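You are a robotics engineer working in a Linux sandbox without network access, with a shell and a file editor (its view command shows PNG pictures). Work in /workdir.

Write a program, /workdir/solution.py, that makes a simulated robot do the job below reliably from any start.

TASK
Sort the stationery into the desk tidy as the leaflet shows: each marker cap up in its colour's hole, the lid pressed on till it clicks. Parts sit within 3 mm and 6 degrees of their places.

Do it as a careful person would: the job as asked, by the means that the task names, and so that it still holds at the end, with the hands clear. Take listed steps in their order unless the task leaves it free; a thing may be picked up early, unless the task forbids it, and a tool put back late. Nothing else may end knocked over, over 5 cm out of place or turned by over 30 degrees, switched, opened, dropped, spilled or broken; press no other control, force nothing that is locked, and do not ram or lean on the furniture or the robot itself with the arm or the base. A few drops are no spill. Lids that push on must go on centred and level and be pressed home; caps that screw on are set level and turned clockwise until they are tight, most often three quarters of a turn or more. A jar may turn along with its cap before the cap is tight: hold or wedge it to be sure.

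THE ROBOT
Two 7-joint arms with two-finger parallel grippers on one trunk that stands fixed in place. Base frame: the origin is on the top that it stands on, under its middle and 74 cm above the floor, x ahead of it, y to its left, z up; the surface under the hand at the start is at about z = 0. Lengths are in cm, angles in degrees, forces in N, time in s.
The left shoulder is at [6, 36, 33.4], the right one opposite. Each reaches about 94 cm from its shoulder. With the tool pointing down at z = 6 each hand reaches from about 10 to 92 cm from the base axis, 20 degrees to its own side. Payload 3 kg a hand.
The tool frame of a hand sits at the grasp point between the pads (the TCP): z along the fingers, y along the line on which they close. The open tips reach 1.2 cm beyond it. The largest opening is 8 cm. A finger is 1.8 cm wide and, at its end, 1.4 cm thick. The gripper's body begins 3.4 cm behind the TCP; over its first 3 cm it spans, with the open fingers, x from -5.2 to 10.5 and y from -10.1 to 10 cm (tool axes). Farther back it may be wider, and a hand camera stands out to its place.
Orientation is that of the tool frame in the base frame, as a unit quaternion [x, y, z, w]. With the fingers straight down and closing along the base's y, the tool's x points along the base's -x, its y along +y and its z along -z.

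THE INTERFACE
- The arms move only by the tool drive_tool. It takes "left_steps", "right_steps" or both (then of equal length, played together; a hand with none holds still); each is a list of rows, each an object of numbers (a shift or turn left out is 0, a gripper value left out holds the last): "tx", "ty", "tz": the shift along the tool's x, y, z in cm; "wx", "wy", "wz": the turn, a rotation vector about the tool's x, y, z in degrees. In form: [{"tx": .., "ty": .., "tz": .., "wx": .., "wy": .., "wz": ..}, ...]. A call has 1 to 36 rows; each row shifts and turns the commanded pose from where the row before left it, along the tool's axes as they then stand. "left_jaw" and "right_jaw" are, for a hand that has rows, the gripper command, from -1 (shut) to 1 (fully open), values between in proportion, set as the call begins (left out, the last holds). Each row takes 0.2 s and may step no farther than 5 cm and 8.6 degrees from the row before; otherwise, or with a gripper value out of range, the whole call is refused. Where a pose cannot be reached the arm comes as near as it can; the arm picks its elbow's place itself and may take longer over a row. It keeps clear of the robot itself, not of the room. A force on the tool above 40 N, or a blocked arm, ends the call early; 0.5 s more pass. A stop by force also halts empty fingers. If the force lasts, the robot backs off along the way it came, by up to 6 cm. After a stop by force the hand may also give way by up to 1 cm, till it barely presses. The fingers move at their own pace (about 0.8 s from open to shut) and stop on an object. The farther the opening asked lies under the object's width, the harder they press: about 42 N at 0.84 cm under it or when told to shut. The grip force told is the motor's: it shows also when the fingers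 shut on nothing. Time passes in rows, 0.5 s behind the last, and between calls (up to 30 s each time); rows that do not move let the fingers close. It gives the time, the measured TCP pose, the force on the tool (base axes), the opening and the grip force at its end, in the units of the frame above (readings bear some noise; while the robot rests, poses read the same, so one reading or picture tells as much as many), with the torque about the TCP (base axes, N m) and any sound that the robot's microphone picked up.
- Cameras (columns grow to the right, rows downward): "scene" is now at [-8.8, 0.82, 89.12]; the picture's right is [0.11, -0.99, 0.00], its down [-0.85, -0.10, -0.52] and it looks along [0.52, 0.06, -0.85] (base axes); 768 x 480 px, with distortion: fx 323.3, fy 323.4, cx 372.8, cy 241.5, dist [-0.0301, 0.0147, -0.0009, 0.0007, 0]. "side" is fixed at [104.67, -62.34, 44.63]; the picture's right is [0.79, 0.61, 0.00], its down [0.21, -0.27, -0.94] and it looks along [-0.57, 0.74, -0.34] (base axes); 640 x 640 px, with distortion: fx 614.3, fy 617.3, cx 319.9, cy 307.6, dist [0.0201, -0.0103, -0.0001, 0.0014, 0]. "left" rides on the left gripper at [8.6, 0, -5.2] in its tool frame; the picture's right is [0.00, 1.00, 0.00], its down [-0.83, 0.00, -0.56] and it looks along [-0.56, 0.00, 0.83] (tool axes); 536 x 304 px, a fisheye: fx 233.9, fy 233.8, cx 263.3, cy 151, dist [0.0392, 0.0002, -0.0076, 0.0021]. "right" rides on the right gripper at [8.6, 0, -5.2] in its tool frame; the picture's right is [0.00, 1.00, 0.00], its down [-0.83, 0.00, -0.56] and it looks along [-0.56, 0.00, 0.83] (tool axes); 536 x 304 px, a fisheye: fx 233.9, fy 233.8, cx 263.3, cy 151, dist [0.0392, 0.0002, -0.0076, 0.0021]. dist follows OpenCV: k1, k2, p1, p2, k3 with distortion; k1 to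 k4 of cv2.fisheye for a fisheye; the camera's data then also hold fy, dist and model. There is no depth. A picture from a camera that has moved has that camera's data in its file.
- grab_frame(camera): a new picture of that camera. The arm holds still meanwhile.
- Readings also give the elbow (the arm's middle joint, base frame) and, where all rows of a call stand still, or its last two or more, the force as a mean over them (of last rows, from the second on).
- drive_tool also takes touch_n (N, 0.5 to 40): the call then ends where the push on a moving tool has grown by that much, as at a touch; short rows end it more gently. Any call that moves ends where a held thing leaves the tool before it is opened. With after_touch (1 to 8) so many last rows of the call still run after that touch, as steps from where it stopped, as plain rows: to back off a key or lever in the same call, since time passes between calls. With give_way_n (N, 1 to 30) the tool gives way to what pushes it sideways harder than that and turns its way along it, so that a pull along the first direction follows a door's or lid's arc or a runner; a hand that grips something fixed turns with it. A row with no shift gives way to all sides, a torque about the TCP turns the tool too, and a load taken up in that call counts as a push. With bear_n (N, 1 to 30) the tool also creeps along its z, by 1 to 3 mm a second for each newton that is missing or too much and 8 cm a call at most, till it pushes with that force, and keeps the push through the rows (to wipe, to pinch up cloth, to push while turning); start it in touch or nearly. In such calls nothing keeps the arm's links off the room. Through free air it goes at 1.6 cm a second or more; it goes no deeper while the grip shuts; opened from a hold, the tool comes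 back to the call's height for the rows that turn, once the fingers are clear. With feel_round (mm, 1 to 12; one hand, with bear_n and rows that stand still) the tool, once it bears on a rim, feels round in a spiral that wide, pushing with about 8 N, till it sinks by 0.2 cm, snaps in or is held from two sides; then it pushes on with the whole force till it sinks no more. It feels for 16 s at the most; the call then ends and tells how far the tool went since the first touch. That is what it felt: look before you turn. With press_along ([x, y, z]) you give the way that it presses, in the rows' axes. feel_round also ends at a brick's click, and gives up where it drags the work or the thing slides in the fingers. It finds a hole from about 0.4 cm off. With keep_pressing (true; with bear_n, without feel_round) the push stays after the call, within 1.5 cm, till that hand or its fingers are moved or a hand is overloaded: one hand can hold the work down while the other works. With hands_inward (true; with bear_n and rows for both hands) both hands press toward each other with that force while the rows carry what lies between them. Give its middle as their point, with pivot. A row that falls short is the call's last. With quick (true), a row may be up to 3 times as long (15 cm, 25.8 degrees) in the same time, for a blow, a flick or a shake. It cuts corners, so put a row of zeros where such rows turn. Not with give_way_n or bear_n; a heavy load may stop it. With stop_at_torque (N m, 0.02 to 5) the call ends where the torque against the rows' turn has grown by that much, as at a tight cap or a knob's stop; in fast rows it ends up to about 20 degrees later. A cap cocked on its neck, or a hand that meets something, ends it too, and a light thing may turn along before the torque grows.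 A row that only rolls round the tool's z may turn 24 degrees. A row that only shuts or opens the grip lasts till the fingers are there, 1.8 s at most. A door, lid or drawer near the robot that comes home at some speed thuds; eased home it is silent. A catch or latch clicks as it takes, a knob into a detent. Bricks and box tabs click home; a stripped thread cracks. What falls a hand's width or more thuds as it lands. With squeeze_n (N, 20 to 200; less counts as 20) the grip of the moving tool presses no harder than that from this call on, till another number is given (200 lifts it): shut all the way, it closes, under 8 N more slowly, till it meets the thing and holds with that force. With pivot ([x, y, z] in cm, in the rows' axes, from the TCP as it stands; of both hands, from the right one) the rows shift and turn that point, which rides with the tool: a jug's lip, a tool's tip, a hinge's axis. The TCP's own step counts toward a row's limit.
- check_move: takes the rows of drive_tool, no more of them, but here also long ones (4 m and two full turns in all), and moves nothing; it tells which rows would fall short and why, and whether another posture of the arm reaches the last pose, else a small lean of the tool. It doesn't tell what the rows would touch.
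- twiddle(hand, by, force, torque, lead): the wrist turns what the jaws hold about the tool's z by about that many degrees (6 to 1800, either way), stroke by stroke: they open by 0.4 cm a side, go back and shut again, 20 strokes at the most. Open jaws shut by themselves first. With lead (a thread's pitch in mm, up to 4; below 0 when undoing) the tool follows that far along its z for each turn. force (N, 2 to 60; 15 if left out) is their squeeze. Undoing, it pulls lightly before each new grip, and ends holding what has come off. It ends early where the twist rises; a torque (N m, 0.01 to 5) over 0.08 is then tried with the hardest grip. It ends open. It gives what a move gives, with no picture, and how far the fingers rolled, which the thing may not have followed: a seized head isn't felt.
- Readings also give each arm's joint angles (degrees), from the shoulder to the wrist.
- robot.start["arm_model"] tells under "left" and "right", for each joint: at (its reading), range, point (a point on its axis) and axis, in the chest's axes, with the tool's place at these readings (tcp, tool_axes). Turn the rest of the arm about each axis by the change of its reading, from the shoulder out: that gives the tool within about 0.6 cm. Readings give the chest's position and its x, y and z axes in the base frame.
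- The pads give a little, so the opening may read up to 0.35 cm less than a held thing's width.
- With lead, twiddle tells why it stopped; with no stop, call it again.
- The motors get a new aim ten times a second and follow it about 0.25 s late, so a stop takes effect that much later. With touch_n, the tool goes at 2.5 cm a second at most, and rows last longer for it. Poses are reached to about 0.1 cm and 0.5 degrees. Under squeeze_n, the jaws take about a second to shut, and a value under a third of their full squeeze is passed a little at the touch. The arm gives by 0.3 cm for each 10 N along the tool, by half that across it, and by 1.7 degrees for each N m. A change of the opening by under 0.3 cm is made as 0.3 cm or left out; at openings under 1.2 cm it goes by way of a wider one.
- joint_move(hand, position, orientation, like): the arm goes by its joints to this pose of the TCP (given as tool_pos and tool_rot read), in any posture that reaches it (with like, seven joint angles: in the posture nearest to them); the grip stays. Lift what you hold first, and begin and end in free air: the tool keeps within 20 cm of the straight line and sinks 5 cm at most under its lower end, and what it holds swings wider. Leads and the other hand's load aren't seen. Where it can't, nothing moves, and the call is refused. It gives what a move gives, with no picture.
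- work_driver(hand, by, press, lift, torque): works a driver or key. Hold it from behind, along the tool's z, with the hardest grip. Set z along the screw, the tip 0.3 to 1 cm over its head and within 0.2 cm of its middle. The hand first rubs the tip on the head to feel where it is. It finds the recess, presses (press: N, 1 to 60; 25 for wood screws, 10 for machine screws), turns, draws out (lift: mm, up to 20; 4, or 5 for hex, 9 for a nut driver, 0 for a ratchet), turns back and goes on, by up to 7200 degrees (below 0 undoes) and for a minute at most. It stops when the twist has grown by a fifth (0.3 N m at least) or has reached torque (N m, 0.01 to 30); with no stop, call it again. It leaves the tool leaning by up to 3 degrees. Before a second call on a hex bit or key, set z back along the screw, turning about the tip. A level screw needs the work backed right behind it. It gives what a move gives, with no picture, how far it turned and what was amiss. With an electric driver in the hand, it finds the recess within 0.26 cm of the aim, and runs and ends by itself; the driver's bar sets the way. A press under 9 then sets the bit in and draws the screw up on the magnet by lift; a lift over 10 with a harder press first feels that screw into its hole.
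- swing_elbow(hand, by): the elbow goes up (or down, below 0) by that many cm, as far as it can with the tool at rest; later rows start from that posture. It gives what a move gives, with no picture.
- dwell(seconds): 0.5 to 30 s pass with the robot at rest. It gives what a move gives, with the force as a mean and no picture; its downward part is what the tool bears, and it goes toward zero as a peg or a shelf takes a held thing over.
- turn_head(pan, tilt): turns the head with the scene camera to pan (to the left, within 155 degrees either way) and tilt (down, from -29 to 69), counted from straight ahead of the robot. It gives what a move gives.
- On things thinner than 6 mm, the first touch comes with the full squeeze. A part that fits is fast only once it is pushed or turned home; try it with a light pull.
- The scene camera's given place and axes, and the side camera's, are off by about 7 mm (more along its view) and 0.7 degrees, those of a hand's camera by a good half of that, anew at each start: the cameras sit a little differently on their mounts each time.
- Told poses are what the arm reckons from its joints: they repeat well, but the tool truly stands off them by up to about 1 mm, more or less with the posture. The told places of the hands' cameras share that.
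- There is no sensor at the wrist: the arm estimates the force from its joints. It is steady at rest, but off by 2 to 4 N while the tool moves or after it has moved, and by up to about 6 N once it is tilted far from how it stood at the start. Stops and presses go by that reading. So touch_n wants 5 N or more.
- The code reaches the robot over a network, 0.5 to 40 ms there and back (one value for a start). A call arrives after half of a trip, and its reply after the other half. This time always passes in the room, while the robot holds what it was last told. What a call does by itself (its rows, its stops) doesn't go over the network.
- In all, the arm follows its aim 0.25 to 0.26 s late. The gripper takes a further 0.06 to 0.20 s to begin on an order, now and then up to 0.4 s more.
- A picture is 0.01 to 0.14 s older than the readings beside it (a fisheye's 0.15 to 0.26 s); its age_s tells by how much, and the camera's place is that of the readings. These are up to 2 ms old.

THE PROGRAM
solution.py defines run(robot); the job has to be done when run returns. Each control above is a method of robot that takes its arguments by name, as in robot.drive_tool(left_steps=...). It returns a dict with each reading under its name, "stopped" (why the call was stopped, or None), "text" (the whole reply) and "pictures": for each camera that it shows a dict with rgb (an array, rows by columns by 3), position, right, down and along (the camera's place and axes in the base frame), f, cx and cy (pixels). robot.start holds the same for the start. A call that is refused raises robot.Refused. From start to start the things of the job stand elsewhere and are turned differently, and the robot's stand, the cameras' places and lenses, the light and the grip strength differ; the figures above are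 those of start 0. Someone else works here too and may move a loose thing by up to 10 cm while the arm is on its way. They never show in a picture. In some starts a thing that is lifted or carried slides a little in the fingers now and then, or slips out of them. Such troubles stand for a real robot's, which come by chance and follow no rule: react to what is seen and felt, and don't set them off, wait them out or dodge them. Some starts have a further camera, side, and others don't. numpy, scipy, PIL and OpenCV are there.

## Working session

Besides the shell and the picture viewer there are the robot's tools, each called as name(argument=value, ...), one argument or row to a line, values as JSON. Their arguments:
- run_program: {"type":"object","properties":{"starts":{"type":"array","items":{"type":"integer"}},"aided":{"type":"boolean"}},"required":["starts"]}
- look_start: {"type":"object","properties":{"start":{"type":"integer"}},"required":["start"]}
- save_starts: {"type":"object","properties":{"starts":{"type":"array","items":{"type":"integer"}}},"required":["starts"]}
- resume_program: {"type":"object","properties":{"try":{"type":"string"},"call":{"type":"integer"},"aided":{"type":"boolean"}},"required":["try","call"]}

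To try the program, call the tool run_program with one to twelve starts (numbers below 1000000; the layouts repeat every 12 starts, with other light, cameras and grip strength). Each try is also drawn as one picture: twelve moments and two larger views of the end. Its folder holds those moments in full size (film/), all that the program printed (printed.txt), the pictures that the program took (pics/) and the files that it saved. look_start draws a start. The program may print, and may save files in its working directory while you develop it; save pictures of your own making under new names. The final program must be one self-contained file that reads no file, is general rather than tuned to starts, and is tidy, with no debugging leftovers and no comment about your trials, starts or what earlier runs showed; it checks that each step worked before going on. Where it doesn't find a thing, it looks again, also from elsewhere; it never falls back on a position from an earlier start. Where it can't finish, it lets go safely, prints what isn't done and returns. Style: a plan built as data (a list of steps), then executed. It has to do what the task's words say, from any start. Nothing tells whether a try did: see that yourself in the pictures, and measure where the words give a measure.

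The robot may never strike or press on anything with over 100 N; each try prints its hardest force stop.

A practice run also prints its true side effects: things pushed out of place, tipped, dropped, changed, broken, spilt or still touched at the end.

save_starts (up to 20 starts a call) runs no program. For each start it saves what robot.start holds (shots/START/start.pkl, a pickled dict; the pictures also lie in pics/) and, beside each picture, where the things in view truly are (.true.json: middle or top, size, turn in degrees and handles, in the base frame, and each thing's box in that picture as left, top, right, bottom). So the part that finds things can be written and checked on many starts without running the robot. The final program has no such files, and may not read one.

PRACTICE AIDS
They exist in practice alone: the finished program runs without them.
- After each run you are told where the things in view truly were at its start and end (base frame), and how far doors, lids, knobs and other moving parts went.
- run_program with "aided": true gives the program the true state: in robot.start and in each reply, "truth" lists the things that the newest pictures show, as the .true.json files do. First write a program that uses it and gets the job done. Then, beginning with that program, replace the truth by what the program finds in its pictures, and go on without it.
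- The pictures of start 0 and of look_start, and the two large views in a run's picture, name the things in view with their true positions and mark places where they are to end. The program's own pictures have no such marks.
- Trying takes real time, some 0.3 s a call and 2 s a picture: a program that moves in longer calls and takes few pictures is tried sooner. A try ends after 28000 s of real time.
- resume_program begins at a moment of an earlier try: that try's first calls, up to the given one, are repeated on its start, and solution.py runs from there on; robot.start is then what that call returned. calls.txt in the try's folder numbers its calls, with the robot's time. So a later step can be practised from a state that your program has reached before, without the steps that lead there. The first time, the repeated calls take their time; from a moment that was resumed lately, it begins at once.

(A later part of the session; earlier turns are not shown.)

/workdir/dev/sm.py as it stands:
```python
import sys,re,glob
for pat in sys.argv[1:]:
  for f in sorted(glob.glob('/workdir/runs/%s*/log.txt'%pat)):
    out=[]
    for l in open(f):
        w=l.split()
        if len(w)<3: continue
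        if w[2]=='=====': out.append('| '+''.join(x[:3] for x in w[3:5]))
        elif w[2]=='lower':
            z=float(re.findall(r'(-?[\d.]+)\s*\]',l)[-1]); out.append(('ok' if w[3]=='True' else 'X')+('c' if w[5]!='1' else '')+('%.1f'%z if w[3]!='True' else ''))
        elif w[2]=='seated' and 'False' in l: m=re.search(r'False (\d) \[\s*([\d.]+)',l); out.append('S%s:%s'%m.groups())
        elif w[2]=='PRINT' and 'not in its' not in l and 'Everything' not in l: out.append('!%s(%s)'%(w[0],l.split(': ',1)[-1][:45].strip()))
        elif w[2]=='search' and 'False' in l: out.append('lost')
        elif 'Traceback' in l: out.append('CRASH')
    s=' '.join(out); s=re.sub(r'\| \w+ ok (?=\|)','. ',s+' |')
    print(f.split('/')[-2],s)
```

run_program(
  starts=[180,181,182,183,184,185,186,187,188,189,190,191],
  aided=true,
)

```text
start 180: the program ran to its end; ended at 1436 s after 828 calls; force stops 0; side effects: none; picture: runs/024_start180/film.png
truly, at the start (base frame, cm): bamboo base middle [41.5, 11.8, 1.8], turned 90.0 degrees; mesh pot middle [32.1, -22.6, 5.4], turned 175.0 degrees; marker grid middle [49.5, -13.7, 3.1], turned 170.0 degrees; red flipchart marker middle [57.8, -6.9, 1.7], turned 96.0 degrees; black flipchart marker middle [57.7, -0.7, 1.7], turned -94.0 degrees; green flipchart marker middle [57.6, 5.1, 1.7], turned 83.0 degrees; blue flipchart marker middle [57.6, 10.8, 1.7], turned 94.0 degrees; frosted case middle [41.0, 36.8, 3.2], turned -178.0 degrees; divider middle [43.0, -26.7, 3.4], turned 90.0 degrees; memo block middle [58.5, 18.8, 1.8], turned 81.0 degrees; divider middle [43.0, -22.7, 3.4], turned 90.0 degrees; memo block middle [59.5, 28.3, 1.8], turned 104.0 degrees; big pink clip middle [60.0, -16.2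, 1.4], turned 160.0 degrees; big green clip middle [59.5, 39.8, 1.4], turned 25.0 degrees; frosted lid middle [41.0, 50.0, 2.3], turned 180.0 degrees; stationery board middle [47.5, 12.8, 0.5], turned 90.0 degrees
truly, at the end (base frame, cm): bamboo base middle [41.5, 11.7, 1.8], turned 90.0 degrees; mesh pot middle [41.5, -0.1, 6.4], turned 0.0 degrees; marker grid middle [41.5, 0.0, 10.9], turned 90.0 degrees; red flipchart marker middle [43.2, -1.9, 9.1], turned 44.0 degrees; black flipchart marker middle [39.7, -1.8, 9.1], turned -1.0 degrees; green flipchart marker middle [43.2, 1.6, 9.1], turned 112.0 degrees; blue flipchart marker middle [39.8, 1.7, 9.1], turned -180.0 degrees; frosted case middle [41.6, 16.8, 4.2], turned 90.0 degrees; divider middle [41.6, 20.6, 4.3], turned -90.0 degrees; memo block middle [41.7, 16.9, 3.2], turned 90.0 degrees; divider middle [41.6, 13.1, 4.3], turned -90.0 degrees; memo block middle [41.7, 16.8, 4.9], turned 90.0 degrees; big pink clip middle [41.7, 9.8, 2.8], turned 90.0 degrees; big green clip middle [41.6, 23.7, 2.8], turned 90.0 degrees; frosted lid middle [41.6, 16.8, 7.1], turned 90.0 degrees; slotted block middle [43.0, -24.7, 1.7], turned 90.0 degrees
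pink clip: not in its place
Everything is in its place.

start 181: the program ran to its end; ended at 1372 s after 802 calls; force stops 0; side effects: none; picture: runs/024_start181/film.png
truly, at the start (base frame, cm): bamboo base middle [46.5, 11.8, 1.8], turned 90.0 degrees; mesh pot middle [41.5, -11.7, 5.4], turned 86.0 degrees; marker grid middle [54.5, -13.7, 3.1], turned 170.0 degrees; red flipchart marker middle [62.8, -6.9, 1.7], turned 96.0 degrees; black flipchart marker middle [62.7, -0.7, 1.7], turned -94.0 degrees; green flipchart marker middle [62.6, 5.1, 1.7], turned 83.0 degrees; blue flipchart marker middle [62.6, 10.8, 1.7], turned 94.0 degrees; frosted case middle [46.0, 36.8, 3.2], turned -178.0 degrees; divider middle [48.0, -26.7, 3.4], turned 90.0 degrees; memo block middle [63.5, 18.8, 1.8], turned 81.0 degrees; divider middle [48.0, -22.7, 3.4], turned 90.0 degrees; memo block middle [63.6, 29.3, 1.8], turned 145.0 degrees; big pink clip middle [65.0, -16.2, 1.4], turned 160.0 degrees; big green clip middle [64.5, 39.8, 1.4], turned 25.0 degrees; frosted lid middle [46.0, 50.0, 2.3], turned 180.0 degrees; slotted block middle [48.0, -24.7, 1.7], turned 90.0 degrees
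truly, at the end (base frame, cm): bamboo base middle [46.7, 11.9, 1.8], turned 90.0 degrees; mesh pot middle [46.7, 0.2, 6.4], turned 90.0 degrees; marker grid middle [46.7, 0.2, 10.9], turned 90.0 degrees; red flipchart marker middle [48.4, -1.6, 9.1], turned 45.0 degrees; black flipchart marker middle [44.9, -1.5, 9.1], turned 0.0 degrees; green flipchart marker middle [48.4, 2.0, 9.1], turned 112.0 degrees; blue flipchart marker middle [45.0, 1.9, 9.1], turned 179.0 degrees; frosted case middle [46.8, 17.2, 4.2], turned 90.0 degrees; divider middle [46.8, 20.9, 4.3], turned -90.0 degrees; memo block middle [46.8, 17.2, 4.9], turned 90.0 degrees; divider middle [46.8, 13.4, 4.3], turned -90.0 degrees; memo block middle [46.9, 17.2, 3.2], turned -90.0 degrees; big pink clip middle [46.8, 10.1, 2.8], turned 90.0 degrees; big green clip middle [46.6, 24.0, 2.8], turned 91.0 degrees; frosted lid middle [46.8, 17.2, 7.1], turned 90.0 degrees; slotted block middle [48.0, -24.7, 1.7], turned 89.0 degrees
green clip: not in its place
Everything is in its place.

start 182: the program ran to its end; ended at 1389 s after 821 calls; force stops 0; side effects: none; picture: runs/024_start182/film.png
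truly, at the start (base frame, cm): bamboo base middle [46.5, 16.8, 1.8], turned 90.0 degrees; mesh pot middle [42.5, -8.2, 5.4], turned 98.0 degrees; marker grid middle [54.5, -8.7, 3.1], turned 170.0 degrees; red flipchart marker middle [62.8, -1.9, 1.7], turned 96.0 degrees; black flipchart marker middle [62.7, 4.3, 1.7], turned -94.0 degrees; green flipchart marker middle [62.6, 10.1, 1.7], turned 83.0 degrees; blue flipchart marker middle [62.6, 15.8, 1.7], turned 94.0 degrees; frosted case middle [46.0, 41.8, 3.2], turned -178.0 degrees; divider middle [48.0, -21.7, 3.4], turned 90.0 degrees; memo block middle [60.8, 21.7, 1.8], turned 96.0 degrees; divider middle [48.0, -17.7, 3.4], turned 90.0 degrees; memo block middle [67.3, 34.1, 1.8], turned -134.0 degrees; big pink clip middle [65.0, -11.2, 1.4], turned 160.0 degrees; big green clip middle [64.5, 44.8, 1.4], turned 25.0 degrees; frosted lid middle [46.0, 55.0, 2.3], turned 180.0 degrees; stationery board middle [52.5, 17.8, 0.5], turned 90.0 degrees
truly, at the end (base frame, cm): bamboo base middle [46.7, 16.9, 1.8], turned 90.0 degrees; mesh pot middle [46.6, 5.1, 6.4], turned 89.0 degrees; marker grid middle [46.6, 5.1, 10.9], turned 89.0 degrees; red flipchart marker middle [48.5, 3.3, 9.1], turned 43.0 degrees; black flipchart marker middle [44.8, 3.4, 9.1], turned 0.0 degrees; green flipchart marker middle [48.4, 6.8, 9.1], turned 111.0 degrees; blue flipchart marker middle [44.9, 6.8, 9.1], turned 179.0 degrees; frosted case middle [46.8, 22.1, 4.2], turned 90.0 degrees; divider middle [46.8, 25.8, 4.3], turned -90.0 degrees; memo block middle [46.8, 22.1, 3.2], turned -90.0 degrees; divider middle [46.8, 18.4, 4.3], turned -90.0 degrees; memo block middle [46.8, 22.0, 4.9], turned -91.0 degrees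; big pink clip middle [46.8, 15.1, 2.8], turned 90.0 degrees; big green clip middle [46.9, 28.9, 2.8], turned 90.0 degrees; frosted lid middle [46.8, 22.1, 7.1], turned 90.0 degrees; slotted block middle [48.0, -19.8, 1.7], turned 89.0 degrees
pink clip: not in its place
Everything is in its place.

start 183: the program ran to its end; ended at 1374 s after 795 calls; force stops 0; side effects: none; picture: runs/024_start183/film.png
truly, at the start (base frame, cm): bamboo base middle [46.5, 11.8, 1.8], turned 90.0 degrees; mesh pot middle [34.9, -19.2, 5.4], turned 107.0 degrees; marker grid middle [54.5, -13.7, 3.1], turned 170.0 degrees; red flipchart marker middle [62.8, -6.9, 1.7], turned 96.0 degrees; black flipchart marker middle [62.7, -0.7, 1.7], turned -94.0 degrees; green flipchart marker middle [62.6, 5.1, 1.7], turned 83.0 degrees; blue flipchart marker middle [62.6, 10.8, 1.7], turned 94.0 degrees; frosted case middle [46.0, 36.8, 3.2], turned -178.0 degrees; divider middle [48.0, -26.7, 3.4], turned 90.0 degrees; memo block middle [63.5, 18.8, 1.8], turned 81.0 degrees; divider middle [48.0, -22.7, 3.4], turned 90.0 degrees; memo block middle [64.5, 28.3, 1.8], turned 104.0 degrees; big pink clip middle [65.0, -16.2, 1.4], turned 160.0 degrees; big green clip middle [64.5, 39.8, 1.4], turned 25.0 degrees; frosted lid middle [46.0, 50.0, 2.3], turned 180.0 degrees; slotted block middle [48.0, -24.7, 1.7], turned 90.0 degrees
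truly, at the end (base frame, cm): bamboo base middle [46.8, 11.9, 1.8], turned 90.0 degrees; mesh pot middle [46.8, 0.1, 6.4], turned 90.0 degrees; marker grid middle [46.8, 0.2, 10.9], turned 90.0 degrees; red flipchart marker middle [48.5, -1.7, 9.1], turned 44.0 degrees; black flipchart marker middle [45.0, -1.6, 9.1], turned -1.0 degrees; green flipchart marker middle [48.5, 1.9, 9.1], turned 112.0 degrees; blue flipchart marker middle [45.0, 1.8, 9.1], turned -180.0 degrees; frosted case middle [46.9, 17.1, 4.2], turned 90.0 degrees; divider middle [47.0, 13.3, 4.3], turned -90.0 degrees; memo block middle [46.9, 17.1, 4.9], turned 90.0 degrees; divider middle [47.0, 20.8, 4.3], turned -90.0 degrees; memo block middle [47.0, 17.0, 3.2], turned 90.0 degrees; big pink clip middle [46.9, 10.1, 2.8], turned 90.0 degrees; big green clip middle [47.0, 23.9, 2.8], turned 90.0 degrees; frosted lid middle [46.9, 17.1, 7.1], turned 90.0 degrees; slotted block middle [48.0, -24.7, 1.7], turned 90.0 degrees
Everything is in its place.

start 184: the program ran to its end; ended at 1361 s after 816 calls; force stops 0; side effects: none; picture: runs/024_start184/film.png
truly, at the start (base frame, cm): bamboo base middle [46.5, 11.8, 1.8], turned 90.0 degrees; mesh pot middle [40.3, -14.1, 5.4], turned -163.0 degrees; marker grid middle [54.5, -13.7, 3.1], turned 170.0 degrees; red flipchart marker middle [62.8, -6.9, 1.7], turned 96.0 degrees; black flipchart marker middle [62.7, -0.6, 1.7], turned -94.0 degrees; green flipchart marker middle [62.6, 5.1, 1.7], turned 83.0 degrees; blue flipchart marker middle [62.6, 10.9, 1.7], turned 94.0 degrees; frosted case middle [46.0, 36.8, 3.2], turned -178.0 degrees; divider middle [48.0, -26.7, 3.4], turned 90.0 degrees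; memo block middle [67.2, 19.2, 1.8], turned -91.0 degrees; divider middle [48.0, -22.7, 3.4], turned 90.0 degrees; memo block middle [64.5, 28.3, 1.8], turned 104.0 degrees; big pink clip middle [65.0, -16.2, 1.4], turned 160.0 degrees; big green clip middle [64.5, 39.9, 1.4], turned 25.0 degrees; frosted lid middle [46.0, 50.0, 2.3], turned -180.0 degrees; slotted block middle [48.0, -24.7, 1.7], turned 90.0 degrees
truly, at the end (base frame, cm): bamboo base middle [46.6, 11.9, 1.8], turned 90.0 degrees; mesh pot middle [46.7, 0.1, 6.4], turned 179.0 degrees; marker grid middle [46.6, 0.2, 10.9], turned 89.0 degrees; red flipchart marker middle [48.4, -1.6, 9.1], turned 44.0 degrees; black flipchart marker middle [44.9, -1.6, 9.1], turned 1.0 degrees; green flipchart marker middle [48.4, 1.9, 9.1], turned 112.0 degrees; blue flipchart marker middle [44.8, 1.9, 9.1], turned 178.0 degrees; frosted case middle [46.7, 17.2, 4.2], turned 90.0 degrees; divider middle [46.7, 13.4, 4.3], turned -90.0 degrees; memo block middle [46.7, 17.2, 3.2], turned -90.0 degrees; divider middle [46.7, 21.0, 4.3], turned -90.0 degrees; memo block middle [46.7, 17.1, 4.9], turned 90.0 degrees; big pink clip middle [46.7, 10.2, 2.8], turned 90.0 degrees; big green clip middle [46.8, 24.1, 2.8], turned 90.0 degrees; frosted lid middle [46.7, 17.2, 7.1], turned 90.0 degrees; slotted block middle [48.0, -24.7, 1.7], turned 89.0 degrees
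Everything is in its place.

start 185: the program ran to its end; ended at 1387 s after 801 calls; force stops 0; side effects: none; picture: runs/024_start185/film.png
truly, at the start (base frame, cm): bamboo base middle [46.5, 11.8, 1.8], turned 90.0 degrees; mesh pot middle [42.5, -13.2, 5.4], turned 98.0 degrees; marker grid middle [54.5, -13.7, 3.1], turned 170.0 degrees; red flipchart marker middle [62.8, -6.9, 1.7], turned 96.0 degrees; black flipchart marker middle [62.7, -0.7, 1.7], turned -94.0 degrees; green flipchart marker middle [62.6, 5.1, 1.7], turned 83.0 degrees; blue flipchart marker middle [62.6, 10.8, 1.7], turned 94.0 degrees; frosted case middle [46.0, 36.8, 3.2], turned -178.0 degrees; divider middle [48.0, -26.7, 3.4], turned 90.0 degrees; memo block middle [64.5, 24.1, 1.8], turned -74.0 degrees; divider middle [48.0, -22.7, 3.4], turned 90.0 degrees; memo block middle [65.2, 32.1, 1.8], turned 101.0 degrees; big pink clip middle [65.0, -16.2, 1.4], turned 160.0 degrees; big green clip middle [68.7, 42.3, 1.2], turned 75.0 degrees; frosted lid middle [46.0, 50.0, 2.3], turned -180.0 degrees; slotted block middle [48.0, -24.7, 1.7], turned 90.0 degrees
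truly, at the end (base frame, cm): bamboo base middle [46.6, 12.0, 1.8], turned 90.0 degrees; mesh pot middle [46.6, 0.2, 6.4], turned 90.0 degrees; marker grid middle [46.6, 0.2, 10.9], turned 90.0 degrees; red flipchart marker middle [48.3, -1.6, 9.1], turned 44.0 degrees; black flipchart marker middle [44.8, -1.6, 9.1], turned 0.0 degrees; green flipchart marker middle [48.3, 1.9, 9.1], turned 112.0 degrees; blue flipchart marker middle [44.9, 1.9, 9.1], turned 179.0 degrees; frosted case middle [46.6, 17.2, 4.2], turned 90.0 degrees; divider middle [46.6, 13.5, 4.3], turned -90.0 degrees; memo block middle [46.7, 17.1, 4.9], turned -90.0 degrees; divider middle [46.6, 21.0, 4.3], turned -90.0 degrees; memo block middle [46.7, 17.1, 3.2], turned 90.0 degrees; big pink clip middle [46.6, 10.2, 2.8], turned 90.0 degrees; big green clip middle [46.7, 24.0, 2.8], turned 90.0 degrees; frosted lid middle [46.6, 17.2, 7.1], turned 90.0 degrees; slotted block middle [48.0, -24.7, 1.7], turned 90.0 degrees
Everything is in its place.

start 186: the program ran to its end; ended at 1720 s after 1012 calls; force stops 0; side effects: none; picture: runs/024_start186/film.png
truly, at the start (base frame, cm): bamboo base middle [46.5, 11.8, 1.8], turned 90.0 degrees; mesh pot middle [42.5, -13.2, 5.4], turned 98.0 degrees; marker grid middle [54.5, -13.7, 3.1], turned 170.0 degrees; red flipchart marker middle [62.8, -6.9, 1.7], turned 96.0 degrees; black flipchart marker middle [62.7, -0.7, 1.7], turned -94.0 degrees; green flipchart marker middle [62.6, 5.1, 1.7], turned 83.0 degrees; blue flipchart marker middle [62.6, 10.8, 1.7], turned 94.0 degrees; frosted case middle [46.0, 36.8, 3.2], turned -178.0 degrees; divider middle [48.0, -26.7, 3.4], turned 90.0 degrees; memo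 block middle [65.7, 20.4, 1.8], turned 87.0 degrees; divider middle [48.0, -22.7, 3.4], turned 90.0 degrees; memo block middle [64.5, 28.3, 1.8], turned 104.0 degrees; big pink clip middle [65.0, -16.2, 1.4], turned 160.0 degrees; big green clip middle [64.5, 39.8, 1.4], turned 25.0 degrees; frosted lid middle [46.0, 50.0, 2.3], turned 180.0 degrees; slotted block middle [48.0, -24.7, 1.7], turned 90.0 degrees
truly, at the end (base frame, cm): bamboo base middle [46.7, 11.8, 1.8], turned 90.0 degrees; mesh pot middle [46.7, 0.0, 6.4], turned 90.0 degrees; marker grid middle [46.6, 0.0, 10.9], turned 90.0 degrees; red flipchart marker middle [48.3, -1.8, 9.1], turned 46.0 degrees; black flipchart marker middle [44.8, -1.7, 9.1], turned -1.0 degrees; green flipchart marker middle [48.4, 1.7, 9.1], turned 113.0 degrees; blue flipchart marker middle [45.0, 1.6, 9.1], turned 180.0 degrees; frosted case middle [46.7, 17.0, 4.2], turned 90.0 degrees; divider middle [46.8, 13.3, 4.3], turned -90.0 degrees; memo block middle [46.8, 17.0, 4.9], turned 90.0 degrees; divider middle [46.8, 20.8, 4.3], turned -90.0 degrees; memo block middle [46.7, 16.9, 3.2], turned 90.0 degrees; big pink clip middle [46.7, 10.0, 2.8], turned 90.0 degrees; big green clip middle [46.7, 23.8, 2.8], turned 91.0 degrees; frosted lid middle [46.7, 17.0, 7.1], turned 90.0 degrees; slotted block middle [48.0, -24.5, 1.7], turned 89.0 degrees
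pot: the arm doesn't get to its pose
grid: the fingers didn't get hold of the grid
grid: stopped in row 4 (right hand): the held thing left the tool; the commanded pose is now the measured one
pink clip: not in its place
Everything is in its place.

start 187: the program ran to its end; ended at 2000 s after 1150 calls; force stops 0; side effects: none; picture: runs/024_start187/film.png
truly, at the start (base frame, cm): bamboo base middle [45.0, 15.3, 1.8], turned -103.0 degrees; mesh pot middle [42.5, -8.2, 5.4], turned 98.0 degrees; marker grid middle [54.5, -8.7, 3.1], turned 170.0 degrees; red flipchart marker middle [62.8, -1.9, 1.7], turned 96.0 degrees; black flipchart marker middle [62.7, 4.4, 1.7], turned -94.0 degrees; green flipchart marker middle [62.6, 10.1, 1.7], turned 83.0 degrees; blue flipchart marker middle [62.6, 15.9, 1.7], turned 94.0 degrees; frosted case middle [46.0, 41.8, 3.2], turned -178.0 degrees; divider middle [48.0, -21.7, 3.4], turned 90.0 degrees; memo block middle [67.7, 23.6, 1.8], turned -3.0 degrees; divider middle [48.0, -17.7, 3.4], turned 90.0 degrees; memo block middle [69.2, 34.1, 1.8], turned -172.0 degrees; big pink clip middle [65.0, -11.2, 1.4], turned 160.0 degrees; big green clip middle [64.5, 44.9, 1.4], turned 25.0 degrees; frosted lid middle [46.0, 55.0, 2.3], turned -180.0 degrees; slotted block middle [48.0, -19.7, 1.7], turned 90.0 degrees
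truly, at the end (base frame, cm): bamboo base middle [47.0, 19.4, 1.8], turned -103.0 degrees; mesh pot middle [49.7, 30.8, 6.4], turned 77.0 degrees; marker grid middle [49.6, 30.8, 10.9], turned -103.0 degrees; red flipchart marker middle [48.3, 32.8, 9.1], turned 166.0 degrees; black flipchart marker middle [51.9, 32.1, 9.1], turned 122.0 degrees; green flipchart marker middle [47.4, 29.6, 9.1], turned -13.0 degrees; blue flipchart marker middle [50.9, 28.7, 9.1], turned 55.0 degrees; frosted case middle [45.9, 14.4, 4.2], turned 77.0 degrees; divider middle [46.8, 18.1, 4.3], turned -103.0 degrees; memo block middle [46.0, 14.4, 3.2], turned 77.0 degrees; divider middle [45.0, 10.7, 4.3], turned -103.0 degrees; memo block middle [45.9, 14.4, 4.9], turned -104.0 degrees; big pink clip middle [47.6, 21.1, 2.8], turned -103.0 degrees; big green clip middle [44.3, 7.8, 2.8], turned -103.0 degrees; frosted lid middle [45.9, 14.4, 7.1], turned 77.0 degrees; slotted block middle [48.0, -19.7, 1.7], turned 90.0 degrees
second divider: stopped in row 3 (right hand): the held thing left the tool; the commanded pose is now the measured one
second divider: there is no way to take the second divider to its place
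second divider: the tidy isn't where it was
pink clip: not in its place
Everything is in its place.

start 188: the program ran to its end; ended at 1561 s after 853 calls; force stops 0; side effects: none; picture: runs/024_start188/film.png
truly, at the start (base frame, cm): bamboo base middle [46.5, 11.8, 1.8], turned 90.0 degrees; mesh pot middle [42.5, -13.2, 5.4], turned 98.0 degrees; marker grid middle [54.5, -13.7, 3.1], turned 170.0 degrees; red flipchart marker middle [62.8, -6.9, 1.7], turned 96.0 degrees; black flipchart marker middle [62.7, -0.7, 1.7], turned -94.0 degrees; green flipchart marker middle [62.6, 5.1, 1.7], turned 83.0 degrees; blue flipchart marker middle [62.6, 10.8, 1.7], turned 94.0 degrees; frosted case middle [46.0, 36.8, 3.2], turned -178.0 degrees; divider middle [48.0, -26.7, 3.4], turned 90.0 degrees; memo block middle [68.1, 19.0, 1.8], turned -7.0 degrees; divider middle [48.0, -22.7, 3.4], turned 90.0 degrees; memo block middle [59.8, 24.0, 1.8], turned -163.0 degrees; big pink clip middle [65.0, -16.2, 1.4], turned 160.0 degrees; big green clip middle [64.5, 39.8, 1.4], turned 25.0 degrees; frosted lid middle [36.0, 50.5, 2.3], turned 179.0 degrees; stationery board middle [52.5, 12.8, 0.5], turned 90.0 degrees
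truly, at the end (base frame, cm): bamboo base middle [46.0, 12.0, 1.8], turned 92.0 degrees; mesh pot middle [46.8, -8.1, 5.9], turned -88.0 degrees; marker grid middle [46.7, -12.4, 4.8], turned -91.0 degrees; red flipchart marker middle [48.4, -12.8, 2.9], turned -19.0 degrees; black flipchart marker middle [44.9, -12.5, 2.9], turned 0.0 degrees; green flipchart marker middle [48.4, -16.2, 5.3], turned -153.0 degrees; blue flipchart marker middle [44.8, -15.3, 5.5], turned 179.0 degrees; frosted case middle [45.9, 17.2, 4.2], turned 91.0 degrees; divider middle [47.3, -34.1, 0.1], turned 114.0 degrees; memo block middle [68.1, 19.0, 1.8], turned -7.0 degrees; divider middle [48.0, -22.9, 3.4], turned 90.0 degrees; memo block middle [59.8, 24.0, 1.8], turned -163.0 degrees; big pink clip middle [65.0, -16.3, 1.4], turned 160.0 degrees; big green clip middle [64.5, 39.8, 1.4], turned 25.0 degrees; frosted lid middle [36.0, 50.5, 2.3], turned 179.0 degrees; slotted block middle [48.0, -24.8, 1.7], turned 90.0 degrees
case: not in its place
first divider: the tidy isn't where it was
first divider: the tidy isn't where it was
first divider: the tidy isn't where it was
first divider: the tidy isn't where it was
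first divider: the tidy isn't where it was
second divider: the fingers didn't get hold of the second divider
second divider: the fingers didn't get hold of the second divider
Not done: first divider, second divider, first memo block, second memo block, pink clip, green clip, lid
                                        ~~~~~~~~~~~~~^^
  File "solution.py", line 1798, in run
    if not self.complete(stage) or earlier and not self.recheck(earlier):
           ~~~~~~~~~~~~~^^^^^^^
  File "solution.py", line 1767, in complete
    if step not in self.done and self.do(step):
                                 ~~~~~~~^^^^^^
  File "solution.py", line 1841, in g
    r = f(s, *a, **k)
  File "solution.py", line 1758, in do
    print(f"{step.thing}: {trouble}")
    ~~~~~^^^^^^^^^^^^^^^^^^^^^^^^^^^^
  File "solution.py", line 1887, in print
    if _S['prints'] == _LIMIT: raise RuntimeError('enough')
                               ^^^^^^^^^^^^^^^^^^^^^^^^^^^^
RuntimeError: enough

start 189: the program ran to its end; ended at 1327 s after 794 calls; force stops 0; side effects: none; picture: runs/024_start189/film.png
truly, at the start (base frame, cm): bamboo base middle [46.5, 11.8, 1.8], turned 90.0 degrees; mesh pot middle [37.1, -14.5, 5.4], turned 21.0 degrees; marker grid middle [54.5, -13.7, 3.1], turned 170.0 degrees; red flipchart marker middle [62.8, -6.9, 1.7], turned 96.0 degrees; black flipchart marker middle [62.7, -0.7, 1.7], turned -94.0 degrees; green flipchart marker middle [62.6, 5.1, 1.7], turned 83.0 degrees; blue flipchart marker middle [62.6, 10.8, 1.7], turned 94.0 degrees; frosted case middle [46.0, 36.8, 3.2], turned -178.0 degrees; divider middle [48.0, -26.7, 3.4], turned 90.0 degrees; memo block middle [56.8, 26.4, 1.8], turned -177.0 degrees; divider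 middle [48.0, -22.7, 3.4], turned 90.0 degrees; memo block middle [69.5, 27.6, 1.8], turned 166.0 degrees; big pink clip middle [65.0, -16.2, 1.4], turned 160.0 degrees; big green clip middle [64.5, 39.8, 1.4], turned 25.0 degrees; frosted lid middle [46.0, 50.0, 2.3], turned 180.0 degrees; stationery board middle [52.5, 12.8, 0.5], turned 90.0 degrees
truly, at the end (base frame, cm): bamboo base middle [46.8, 12.0, 1.8], turned 90.0 degrees; mesh pot middle [46.7, 0.2, 6.4], turned 0.0 degrees; marker grid middle [46.7, 0.3, 10.9], turned 90.0 degrees; red flipchart marker middle [48.6, -1.5, 9.1], turned 44.0 degrees; black flipchart marker middle [45.1, -1.4, 9.1], turned 0.0 degrees; green flipchart marker middle [48.5, 2.0, 9.1], turned 113.0 degrees; blue flipchart marker middle [44.9, 2.0, 9.1], turned 178.0 degrees; frosted case middle [46.9, 17.2, 4.2], turned 90.0 degrees; divider middle [46.8, 13.5, 4.3], turned -90.0 degrees; memo block middle [46.8, 17.3, 4.9], turned -90.0 degrees; divider middle [46.9, 20.9, 4.3], turned -90.0 degrees; memo block middle [46.9, 17.1, 3.2], turned -90.0 degrees; big pink clip middle [47.0, 10.3, 2.8], turned 89.0 degrees; big green clip middle [46.9, 24.1, 2.8], turned 89.0 degrees; frosted lid middle [46.9, 17.2, 7.1], turned 90.0 degrees; slotted block middle [48.0, -24.9, 1.7], turned 90.0 degrees
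Everything is in its place.

start 190: the program ran to its end; ended at 1460 s after 874 calls; force stops 0; side effects: none; picture: runs/024_start190/film.png
truly, at the start (base frame, cm): bamboo base middle [46.5, 11.8, 1.8], turned 90.0 degrees; mesh pot middle [33.4, -16.0, 5.3], turned 157.0 degrees; marker grid middle [54.5, -13.7, 3.1], turned 170.0 degrees; red flipchart marker middle [62.8, -6.9, 1.7], turned 96.0 degrees; black flipchart marker middle [62.7, -0.7, 1.7], turned -94.0 degrees; green flipchart marker middle [62.6, 5.1, 1.7], turned 83.0 degrees; blue flipchart marker middle [62.6, 10.8, 1.7], turned 94.0 degrees; frosted case middle [46.0, 36.8, 3.2], turned -178.0 degrees; divider middle [48.0, -26.7, 3.4], turned 90.0 degrees; memo block middle [63.5, 18.8, 1.8], turned 81.0 degrees; divider middle [48.0, -22.7, 3.4], turned 90.0 degrees; memo block middle [66.5, 28.1, 1.8], turned 76.0 degrees; big pink clip middle [65.0, -16.2, 1.4], turned 160.0 degrees; big green clip middle [64.5, 39.8, 1.4], turned 25.0 degrees; frosted lid middle [46.0, 50.0, 2.3], turned -180.0 degrees; slotted block middle [48.0, -24.7, 1.7], turned 90.0 degrees
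truly, at the end (base frame, cm): bamboo base middle [46.8, 11.9, 1.8], turned 90.0 degrees; mesh pot middle [46.8, 0.2, 6.4], turned 90.0 degrees; marker grid middle [46.9, 0.2, 10.9], turned 90.0 degrees; red flipchart marker middle [48.6, -1.5, 9.1], turned 44.0 degrees; black flipchart marker middle [45.0, -1.5, 9.1], turned 0.0 degrees; green flipchart marker middle [48.8, 1.9, 9.1], turned 112.0 degrees; blue flipchart marker middle [45.2, 1.9, 9.1], turned 179.0 degrees; frosted case middle [46.9, 17.2, 4.2], turned 90.0 degrees; divider middle [46.9, 13.5, 4.3], turned -90.0 degrees; memo block middle [46.8, 17.1, 3.2], turned 90.0 degrees; divider middle [46.9, 21.0, 4.3], turned -90.0 degrees; memo block middle [46.9, 17.1, 4.9], turned 90.0 degrees; big pink clip middle [46.9, 10.2, 2.8], turned 90.0 degrees; big green clip middle [46.9, 24.1, 2.8], turned 90.0 degrees; frosted lid middle [46.9, 17.2, 7.1], turned 90.0 degrees; slotted block middle [48.0, -24.8, 1.7], turned 90.0 degrees
grid: stopped in row 4 (right hand): the held thing left the tool; the commanded pose is now the measured one
Everything is in its place.

start 191: the program ran to its end; ended at 1581 s after 900 calls; force stops 0; side effects: none; picture: runs/024_start191/film.png
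truly, at the start (base frame, cm): bamboo base middle [41.5, 11.8, 1.8], turned 90.0 degrees; mesh pot middle [35.1, -12.1, 5.4], turned -59.0 degrees; marker grid middle [49.5, -13.7, 3.1], turned 170.0 degrees; red flipchart marker middle [57.8, -6.9, 1.7], turned 96.0 degrees; black flipchart marker middle [57.7, -0.7, 1.7], turned -94.0 degrees; green flipchart marker middle [57.6, 5.1, 1.7], turned 83.0 degrees; blue flipchart marker middle [57.6, 10.8, 1.7], turned 94.0 degrees; frosted case middle [41.0, 36.8, 3.2], turned -178.0 degrees; divider middle [43.0, -26.7, 3.4], turned 90.0 degrees; memo block middle [58.5, 18.8, 1.8], turned 81.0 degrees; divider middle [43.0, -22.7, 3.4], turned 90.0 degrees; memo block middle [63.4, 29.2, 1.8], turned -107.0 degrees; big pink clip middle [60.0, -16.2, 1.4], turned 160.0 degrees; big green clip middle [59.5, 39.8, 1.4], turned 25.0 degrees; frosted lid middle [41.0, 50.0, 2.3], turned 180.0 degrees; slotted block middle [43.0, -24.7, 1.7], turned 90.0 degrees
truly, at the end (base frame, cm): bamboo base middle [41.6, 11.8, 1.8], turned 90.0 degrees; mesh pot middle [41.6, 0.1, 6.4], turned -90.0 degrees; marker grid middle [41.6, 0.1, 10.9], turned 90.0 degrees; red flipchart marker middle [43.4, -1.6, 9.1], turned 45.0 degrees; black flipchart marker middle [39.8, -1.8, 9.1], turned 0.0 degrees; green flipchart marker middle [43.3, 1.8, 9.1], turned 113.0 degrees; blue flipchart marker middle [39.8, 1.8, 9.1], turned -180.0 degrees; frosted case middle [41.6, 17.1, 4.2], turned 90.0 degrees; divider middle [41.6, 20.9, 4.3], turned -90.0 degrees; memo block middle [41.6, 17.1, 3.2], turned 90.0 degrees; divider middle [41.6, 13.4, 4.3], turned -90.0 degrees; memo block middle [41.7, 17.1, 4.9], turned -89.0 degrees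; big pink clip middle [43.8, 10.8, 5.1], turned 84.0 degrees; big green clip middle [41.5, 24.0, 2.8], turned 89.0 degrees; frosted lid middle [41.0, 50.0, 2.3], turned -180.0 degrees; slotted block middle [43.0, -24.7, 1.7], turned 90.0 degrees
grid: stopped in row 5 (right hand): the held thing left the tool; the commanded pose is now the measured one
pink clip: stopped in row 18 (left hand): the held thing left the tool; the commanded pose is now the measured one
pink clip: there is no way to take the pink clip to its place
pink clip: there is no way to take the pink clip to its place
pink clip: there is no way to take the pink clip to its place
pink clip: there is no way to take the pink clip to its place
pink clip: there is no way to take the pink clip to its place
pink clip: there is no way to take the pink clip to its place
Not done: pink clip, lid
                                        ~~~~~~~~~~~~~^^
  File "solution.py", line 1798, in run
    if not self.complete(stage) or earlier and not self.recheck(earlier):
           ~~~~~~~~~~~~~^^^^^^^
  File "solution.py", line 1767, in complete
    if step not in self.done and self.do(step):
                                 ~~~~~~~^^^^^^
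  File "solution.py", line 1841, in g
    r = f(s, *a, **k)
  File "solution.py", line 1758, in do
    print(f"{step.thing}: {trouble}")
    ~~~~~^^^^^^^^^^^^^^^^^^^^^^^^^^^^
  File "solution.py", line 1887, in print
    if _S['prints'] == _LIMIT: raise RuntimeError('enough')
                               ^^^^^^^^^^^^^^^^^^^^^^^^^^^^
RuntimeError: enough
```

```bash
cd /workdir; python3 dev/sm.py 024; n=$(grep -n "===== case" runs/024_start188/log.txt | head -1 | cut -d: -f1); tail -n +$n runs/024_start188/log.txt | cut -c1-250 | head -60
```

```text
024_start180 | pot okc . . . . . | cas okc . . . . | pincli ok S3:0.22 . . |
024_start181 | pot okc . . . . . | cas okc . . . . . | grecli ok S3:0.24 . |
024_start182 | pot okc . . . . . | cas okc . | secdiv X1.6 okc . . | pincli ok S3:0.29 . . |
024_start183 | pot okc . . . . . | cas okc . . . . . . . |
024_start184 | pot okc . . . . . | cas okc . . . . . . | lid X0.5 ok |
024_start185 | pot okc . . . . . | cas Xc0.7 okc . . . . . . . |
024_start186 | pot Xc1.8 Xc0.4 Xc0.6 !141(the arm doesn't get to its pose) Xc0.7 okc | gri !228(the fingers didn't get hold of the grid) !260(stopped in row 4 (right hand): the held thing) ok . . . . | cas okc . . . . | pincli ok S3:0.23 . . |
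024_start187 | pot okc . . . . | blamar X8.9 ok | cas okc . | secdiv X5.0 Xc4.1 Xc4.4 Xc3.7 Xc3.9 !628(stopped in row 3 (right hand): the held thing) !692(there is no way to take the second divider to) lost !833(the tidy isn't where it was) ok . . | pincli ok S3:0.23 . . |
024_start188 | pot okc . . . . . | cas Xc1.1 Xc0.7 Xc0.5 okc S3:0.07 okc | firdiv !559(the tidy isn't where it was) lost !583(the tidy isn't where it was) lost !607(the tidy isn't where it was) lost !631(the tidy isn't where it was) lost !655(the tidy isn't where it was) | secdiv !688(the fingers didn't get hold of the second div) lost !850(the fingers didn't get hold of the second div) !853(first divider, second divider, first memo blo) CRASH CRASH |
024_start189 | pot okc . . | blumar X8.8 ok . . | cas okc . . . . . . . |
024_start190 | pot okc | gri !127(stopped in row 4 (right hand): the held thing) ok . . . . | cas okc . . . . . . | lid X0.5 ok |
024_start191 | pot okc | gri !122(stopped in row 5 (right hand): the held thing) ok . . . | blamar X9.2 ok | cas okc . . . . | pincli !715(stopped in row 18 (left hand): the held thing) !778(there is no way to take the pink clip to its) !792(there is no way to take the pink clip to its) !806(there is no way to take the pink clip to its) . | pincli !866(there is no way to take the pink clip to its) !883(there is no way to take the pink clip to its) !897(there is no way to take the pink clip to its) !900(pink clip, lid) CRASH CRASH |
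 346  608.1 ===== case
 349  618.4    travel right [ 57. -45.  32.] via 32 [  0  -5  -9 126  -1  59  -9] dev 6 elbow 26.3
 352  623.7    travel left [47.78 36.81 14.69] via 32 [ -6   8   4 137  -1  57   0] dev 4 elbow 12.4
 353  626.0    jaws 8 8.0 [47.78 36.78 14.63]
 357  631.1    travel left [46.17 35.09 14.69] via 15 [ -2   0   8 150 -32  42 -47] dev 6 elbow 11.9
 361  636.4    travel left [44.19 36.38 14.69] via 15 [-10  -6  -2 163 -74   3 -98] dev 1 elbow 9.6
 362  636.4  choose case left 0 [0.   4.47 3.5 ] 0.28 tilt 0 [ -4.  16.  -2. 154.   4.  10.  -9.]
 365  644.6    travel left [45.79 41.39 11.42] via 15 [ -7   2   0 156   0  22  -6] dev 1 elbow 9.4
 366  647.7    jaws 2.4 2.41 [45.86 41.35 11.4 ]
 367  647.7   search case True [45.89 36.84  0.93] y2.0 l0.0 [(1.38, 0.69), (1.33, 0.69), (0.96, 0.45), (0.91, 0.43)] TRUE d[-5.62 -0.66  0.03] dy0.0 tilt0
 367  647.7  approach [45.89 36.84  0.93] y2.0 l0.0 [0. 0. 0. 0. 0. 0.] TRUE d[-5.62 -0.66  0.03] dy0.0 tilt0
 371  656.4    jaws 0 0.29 [45.76 41.34  4.46]
 376  664.5    travel left [44.01 17.2  11.19] via 11 [  6   6  19 152  -5  22 -60] dev 12 elbow 8.9
 377  664.5   line_up grip [-0.   -0.03  0.01  0.15 -0.11 -0.04] [ 0.7   0.82 29.  ] TRUE d[-0.05  5.62 -0.14] dy0.2 tilt2 | parent [  0.99   0.93 102.  ] TRUE d[-0.01  0.01 -0.03] dy0.2 tilt0 drift [-0.13 -0.04  0.01 -0.07  0.1   0.03]
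 380  668.0   line_up grip [ 0.   -0.04 -0.01  0.07 -0.12  0.09] [ 0.76  0.55 36.  ] TRUE d[-0.09  5.65 -1.73] dy-0.1 tilt18 | parent [ 0.89  0.9  26.  ] TRUE d[-0.01  0.01 -0.03] dy0.2 tilt0 drift [-0.19 -0.04  0.02 -0.08  0.11 -0.18]
 384  673.3    stop touch [] [51.01, 17.32, 6.49] [-0.3, -0.3, -1.3] 0.29 
 384  673.3   lower False entry 5 height 0.00 [0.04 0.21 1.11]
 388  677.8    travel left [44.05 17.18 11.14] via 11 [  5   6  20 152  -6  22 -59] dev 13 elbow 8.8
 389  677.8   line_up grip [-0.19 -0.02 -0.37  0.19  0.24 -0.02] [ 0.68  0.7  25.  ] TRUE d[-0.13  5.47 -1.51] dy0.7 tilt19 | parent [  0.99   0.93 101.  ] TRUE d[-0.01  0.01 -0.03] dy0.2 tilt0 drift [-0.13 -0.04 -0.02 -0.03  0.11 -0.01]
 395  684.6   line_up grip [  0.59  -0.03  -0.2   -0.66 -15.87   0.33] [ 0.62  0.55 26.  ] TRUE d[-0.07  5.93 -1.65] dy-0.5 tilt19 | parent [ 0.15  0.87 10.  ] TRUE d[ 0.09  0.01 -0.03] dy-0.8 tilt0 drift [-0.13 -0.04 -0.02 -0.03  0.11 -0.01]
 404  698.6    stop touch [] [50.79, 16.62, 5.68] [-2.5, 0.9, 0.0] 0.29 
 404  698.6   lower False entry 5 height 0.00 [-0.08  0.01  0.68]
 408  704.2    travel left [44.1  15.54 10.72] via 16 [ 20  10  11 143 -25  38 -37] dev 3 elbow 4.4
 409  704.2   line_up grip [  0.1   -0.04   0.03   0.33 -16.12  -0.01] [ 0.53  0.61 37.  ] TRUE d[-0.14  5.74 -0.24] dy0.6 tilt3 | parent [  0.98   0.93 100.  ] TRUE d[ 0.09  0.01 -0.03] dy-0.8 tilt0 drift [-0.28  0.03  0.01 -0.14  0.21  0.39]
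 415  711.1   line_up grip [  0.19  -0.03  -0.15  -0.46 -15.74   0.27] [ 0.68  0.49 29.  ] TRUE d[-0.11  5.78 -0.13] dy0.1 tilt3 | parent [ 0.84  0.9  10.  ] TRUE d[ 0.09  0.01 -0.03] dy-0.8 tilt0 drift [-0.28  0.03  0.01 -0.14  0.21  0.39]
 424  723.4    stop touch [] [50.92, 17.31, 5.65] [-2.5, 0.9, -0.6] 0.29 
 424  723.4   lower False entry 5 height 0.00 [0.1  0.08 0.48]
 428  729.0    travel left [44.08 15.93 10.86] via 16 [ 18   9  12 144 -26  38 -37] dev 5 elbow 4.9
 429  729.0   line_up grip [ -0.04  -0.02   0.     0.24 -15.83  -0.1 ] [ 0.63  0.6  29.  ] TRUE d[-0.1   5.59 -0.29] dy-0.3 tilt3 | parent [  0.98   0.93 122.  ] TRUE d[ 0.09  0.01 -0.03] dy-0.8 tilt0 drift [-0.26  0.06  0.01 -0.1   0.19  0.37]
 432  732.5   line_up grip [ -0.11   0.01  -0.07  -0.12 -15.58   0.27] [ 0.74  0.52 39.  ] TRUE d[-0.07  5.54 -0.3 ] dy-0.7 tilt3 | parent [ 0.99  0.9  24.  ] TRUE d[ 0.09  0.01 -0.03] dy-0.8 tilt0 drift [-0.26  0.02  0.01 -0.12  0.19  0.46]
 441  746.2    stop touch [] [50.59, 17.6, 5.63] [-1.0, -0.2, -1.7] 0.29 
 441  746.2   lower True entry 5 height 0.00 [-0.07  0.12  0.29]
 442  748.1    jaws 1.4 1.39 [50.59 17.6   5.63]
 447  757.0    travel left [49.03 17.11 15.03] via 15 [ 14  14   7 128   7  59  16] dev 0 elbow 10.6
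 448  759.3    jaws 8 7.97 [48.97 17.11 15.05]
 452  764.6    travel left [46.89 14.76 15.03] via 15 [ 19  10  14 134 -23  54 -31] dev 5 elbow 5.4
 456  770.1    travel left [44.21 16.46 15.03] via 15 [ 14  -2  11 155 -54  18 -84] dev 3 elbow 6.8
 457  770.1  seated case False 3 [0.07 1.45] [-0.06  0.03  0.    0.02 -0.01 -1.44] [  0.47   0.71 261.  ] TRUE d[-0.12  5.35 -0.53] dy-0.9 tilt3
 457  770.1 PRINT case: not in its place
 457  770.1   hunt case [(array([46.1, 11.9,  4.8]), 3), (array([46.1, 15.4,  4.6]), 3), (array([46.7, 11.7,  6.8]), 158)] [(1.6, 0.89)]
 460  808.3    travel left [47.95 11.8  16.31] via 16 [ 16  14  11 125   8  61  22] dev 2 elbow 7.1
 464  813.6    travel left [46.34 10.08 16.31] via 16 [ 20  12  17 128 -22  59 -28] dev 8 elbow 4.0
 468  819.2    travel left [44.36 11.37 16.31] via 16 [ 16   0  17 150 -48  24 -84] dev 7 elbow 6.2
 469  819.2   confirm case True [46.12 11.8   2.53] y90.6 l3.0 TRUE d[-0.09  0.02  0.13] dy-0.4 tilt3
 472  827.6    travel left [47.95 11.82 16.3 ] via 16 [ 15  14  12 125   8  61  22] dev 3 elbow 7.1
 476  832.9    travel left [46.33 10.1  16.3 ] via 16 [ 19  12  18 128 -22  59 -28] dev 9 elbow 3.9
 480  838.5    travel left [44.36 11.39 16.3 ] via 16 [ 15   0  18 150 -48  24 -84] dev 8 elbow 6.3
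 481  838.5  choose case left 3 [ 0.   -4.47  3.5 ] 0.28 tilt 3 [ 19.  23.   8. 136.  -2.  20. -61.]
 484  844.1    travel left [50.57 12.39 13.02] via 16 [ 10  13  16 138  -2  29 -61] dev 8 elbow 6.0
 485  847.2    jaws 2.4 2.38 [50.57 12.45 13.02]
 486  847.2   search case True [46.11 11.83  2.53] y90.6 l3.0 [(1.67, 0.92), (1.62, 0.93), (1.28, 0.61), (1.33, 0.73)] TRUE d[-0.1   0.05  0.13] dy-0.4 tilt3
 486  847.2  approach [46.11 11.83  2.53] y90.6 l3.0 [0. 0. 0. 0. 0. 0.] TRUE d[-0.1   0.05  0.13] dy-0.4 tilt3
 494  860.3    jaws 0 0.29 [50.57 12.08  6.01]
 499  868.1    travel left [43.51 17.12 11.15] via 22 [  8   5  18 153  -4  22 -58] dev 10 elbow 8.8
 500  868.1   line_up grip [-0.   -0.04  0.08  0.05  0.06 -0.01] [ 1.    0.82 29.  ] TRUE d[-0.03  0.07 -0.04] dy-0.2 tilt0 | parent [  0.98   0.93 105.  ] TRUE d[ 0.01 -0.01 -0.03] dy0.6 tilt0 drift [-0.12 -0.01 -0.02  0.08  0.08 -0.24]
 506  875.0   line_up grip [ 0.   -0.03 -0.04  0.05 -0.06 -0.06] [ 0.97  0.96 28.  ] TRUE d[-0.03  0.08  0.16] dy0.2 tilt0 | parent [ 0.86  0.87 10.  ] TRUE d[ 0.01 -0.01 -0.03] dy0.6 tilt0 drift [-0.12 -0.01 -0.02  0.08  0.08 -0.24]
 513  886.6    stop touch [] [50.31, 17.36, 5.48] [-1.6, 0.1, -1.2] 0.29 
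 513  886.6   lower True entry 5 height 0.00 [-0.08  0.02  0.16]
 514  888.5    jaws 1.4 1.39 [50.31 17.36  5.48]
 519  898.5    travel left [48.52 17.09 15.03] via 15 [ 10  13  11 128   6  59  18] dev 5 elbow 10.5
```

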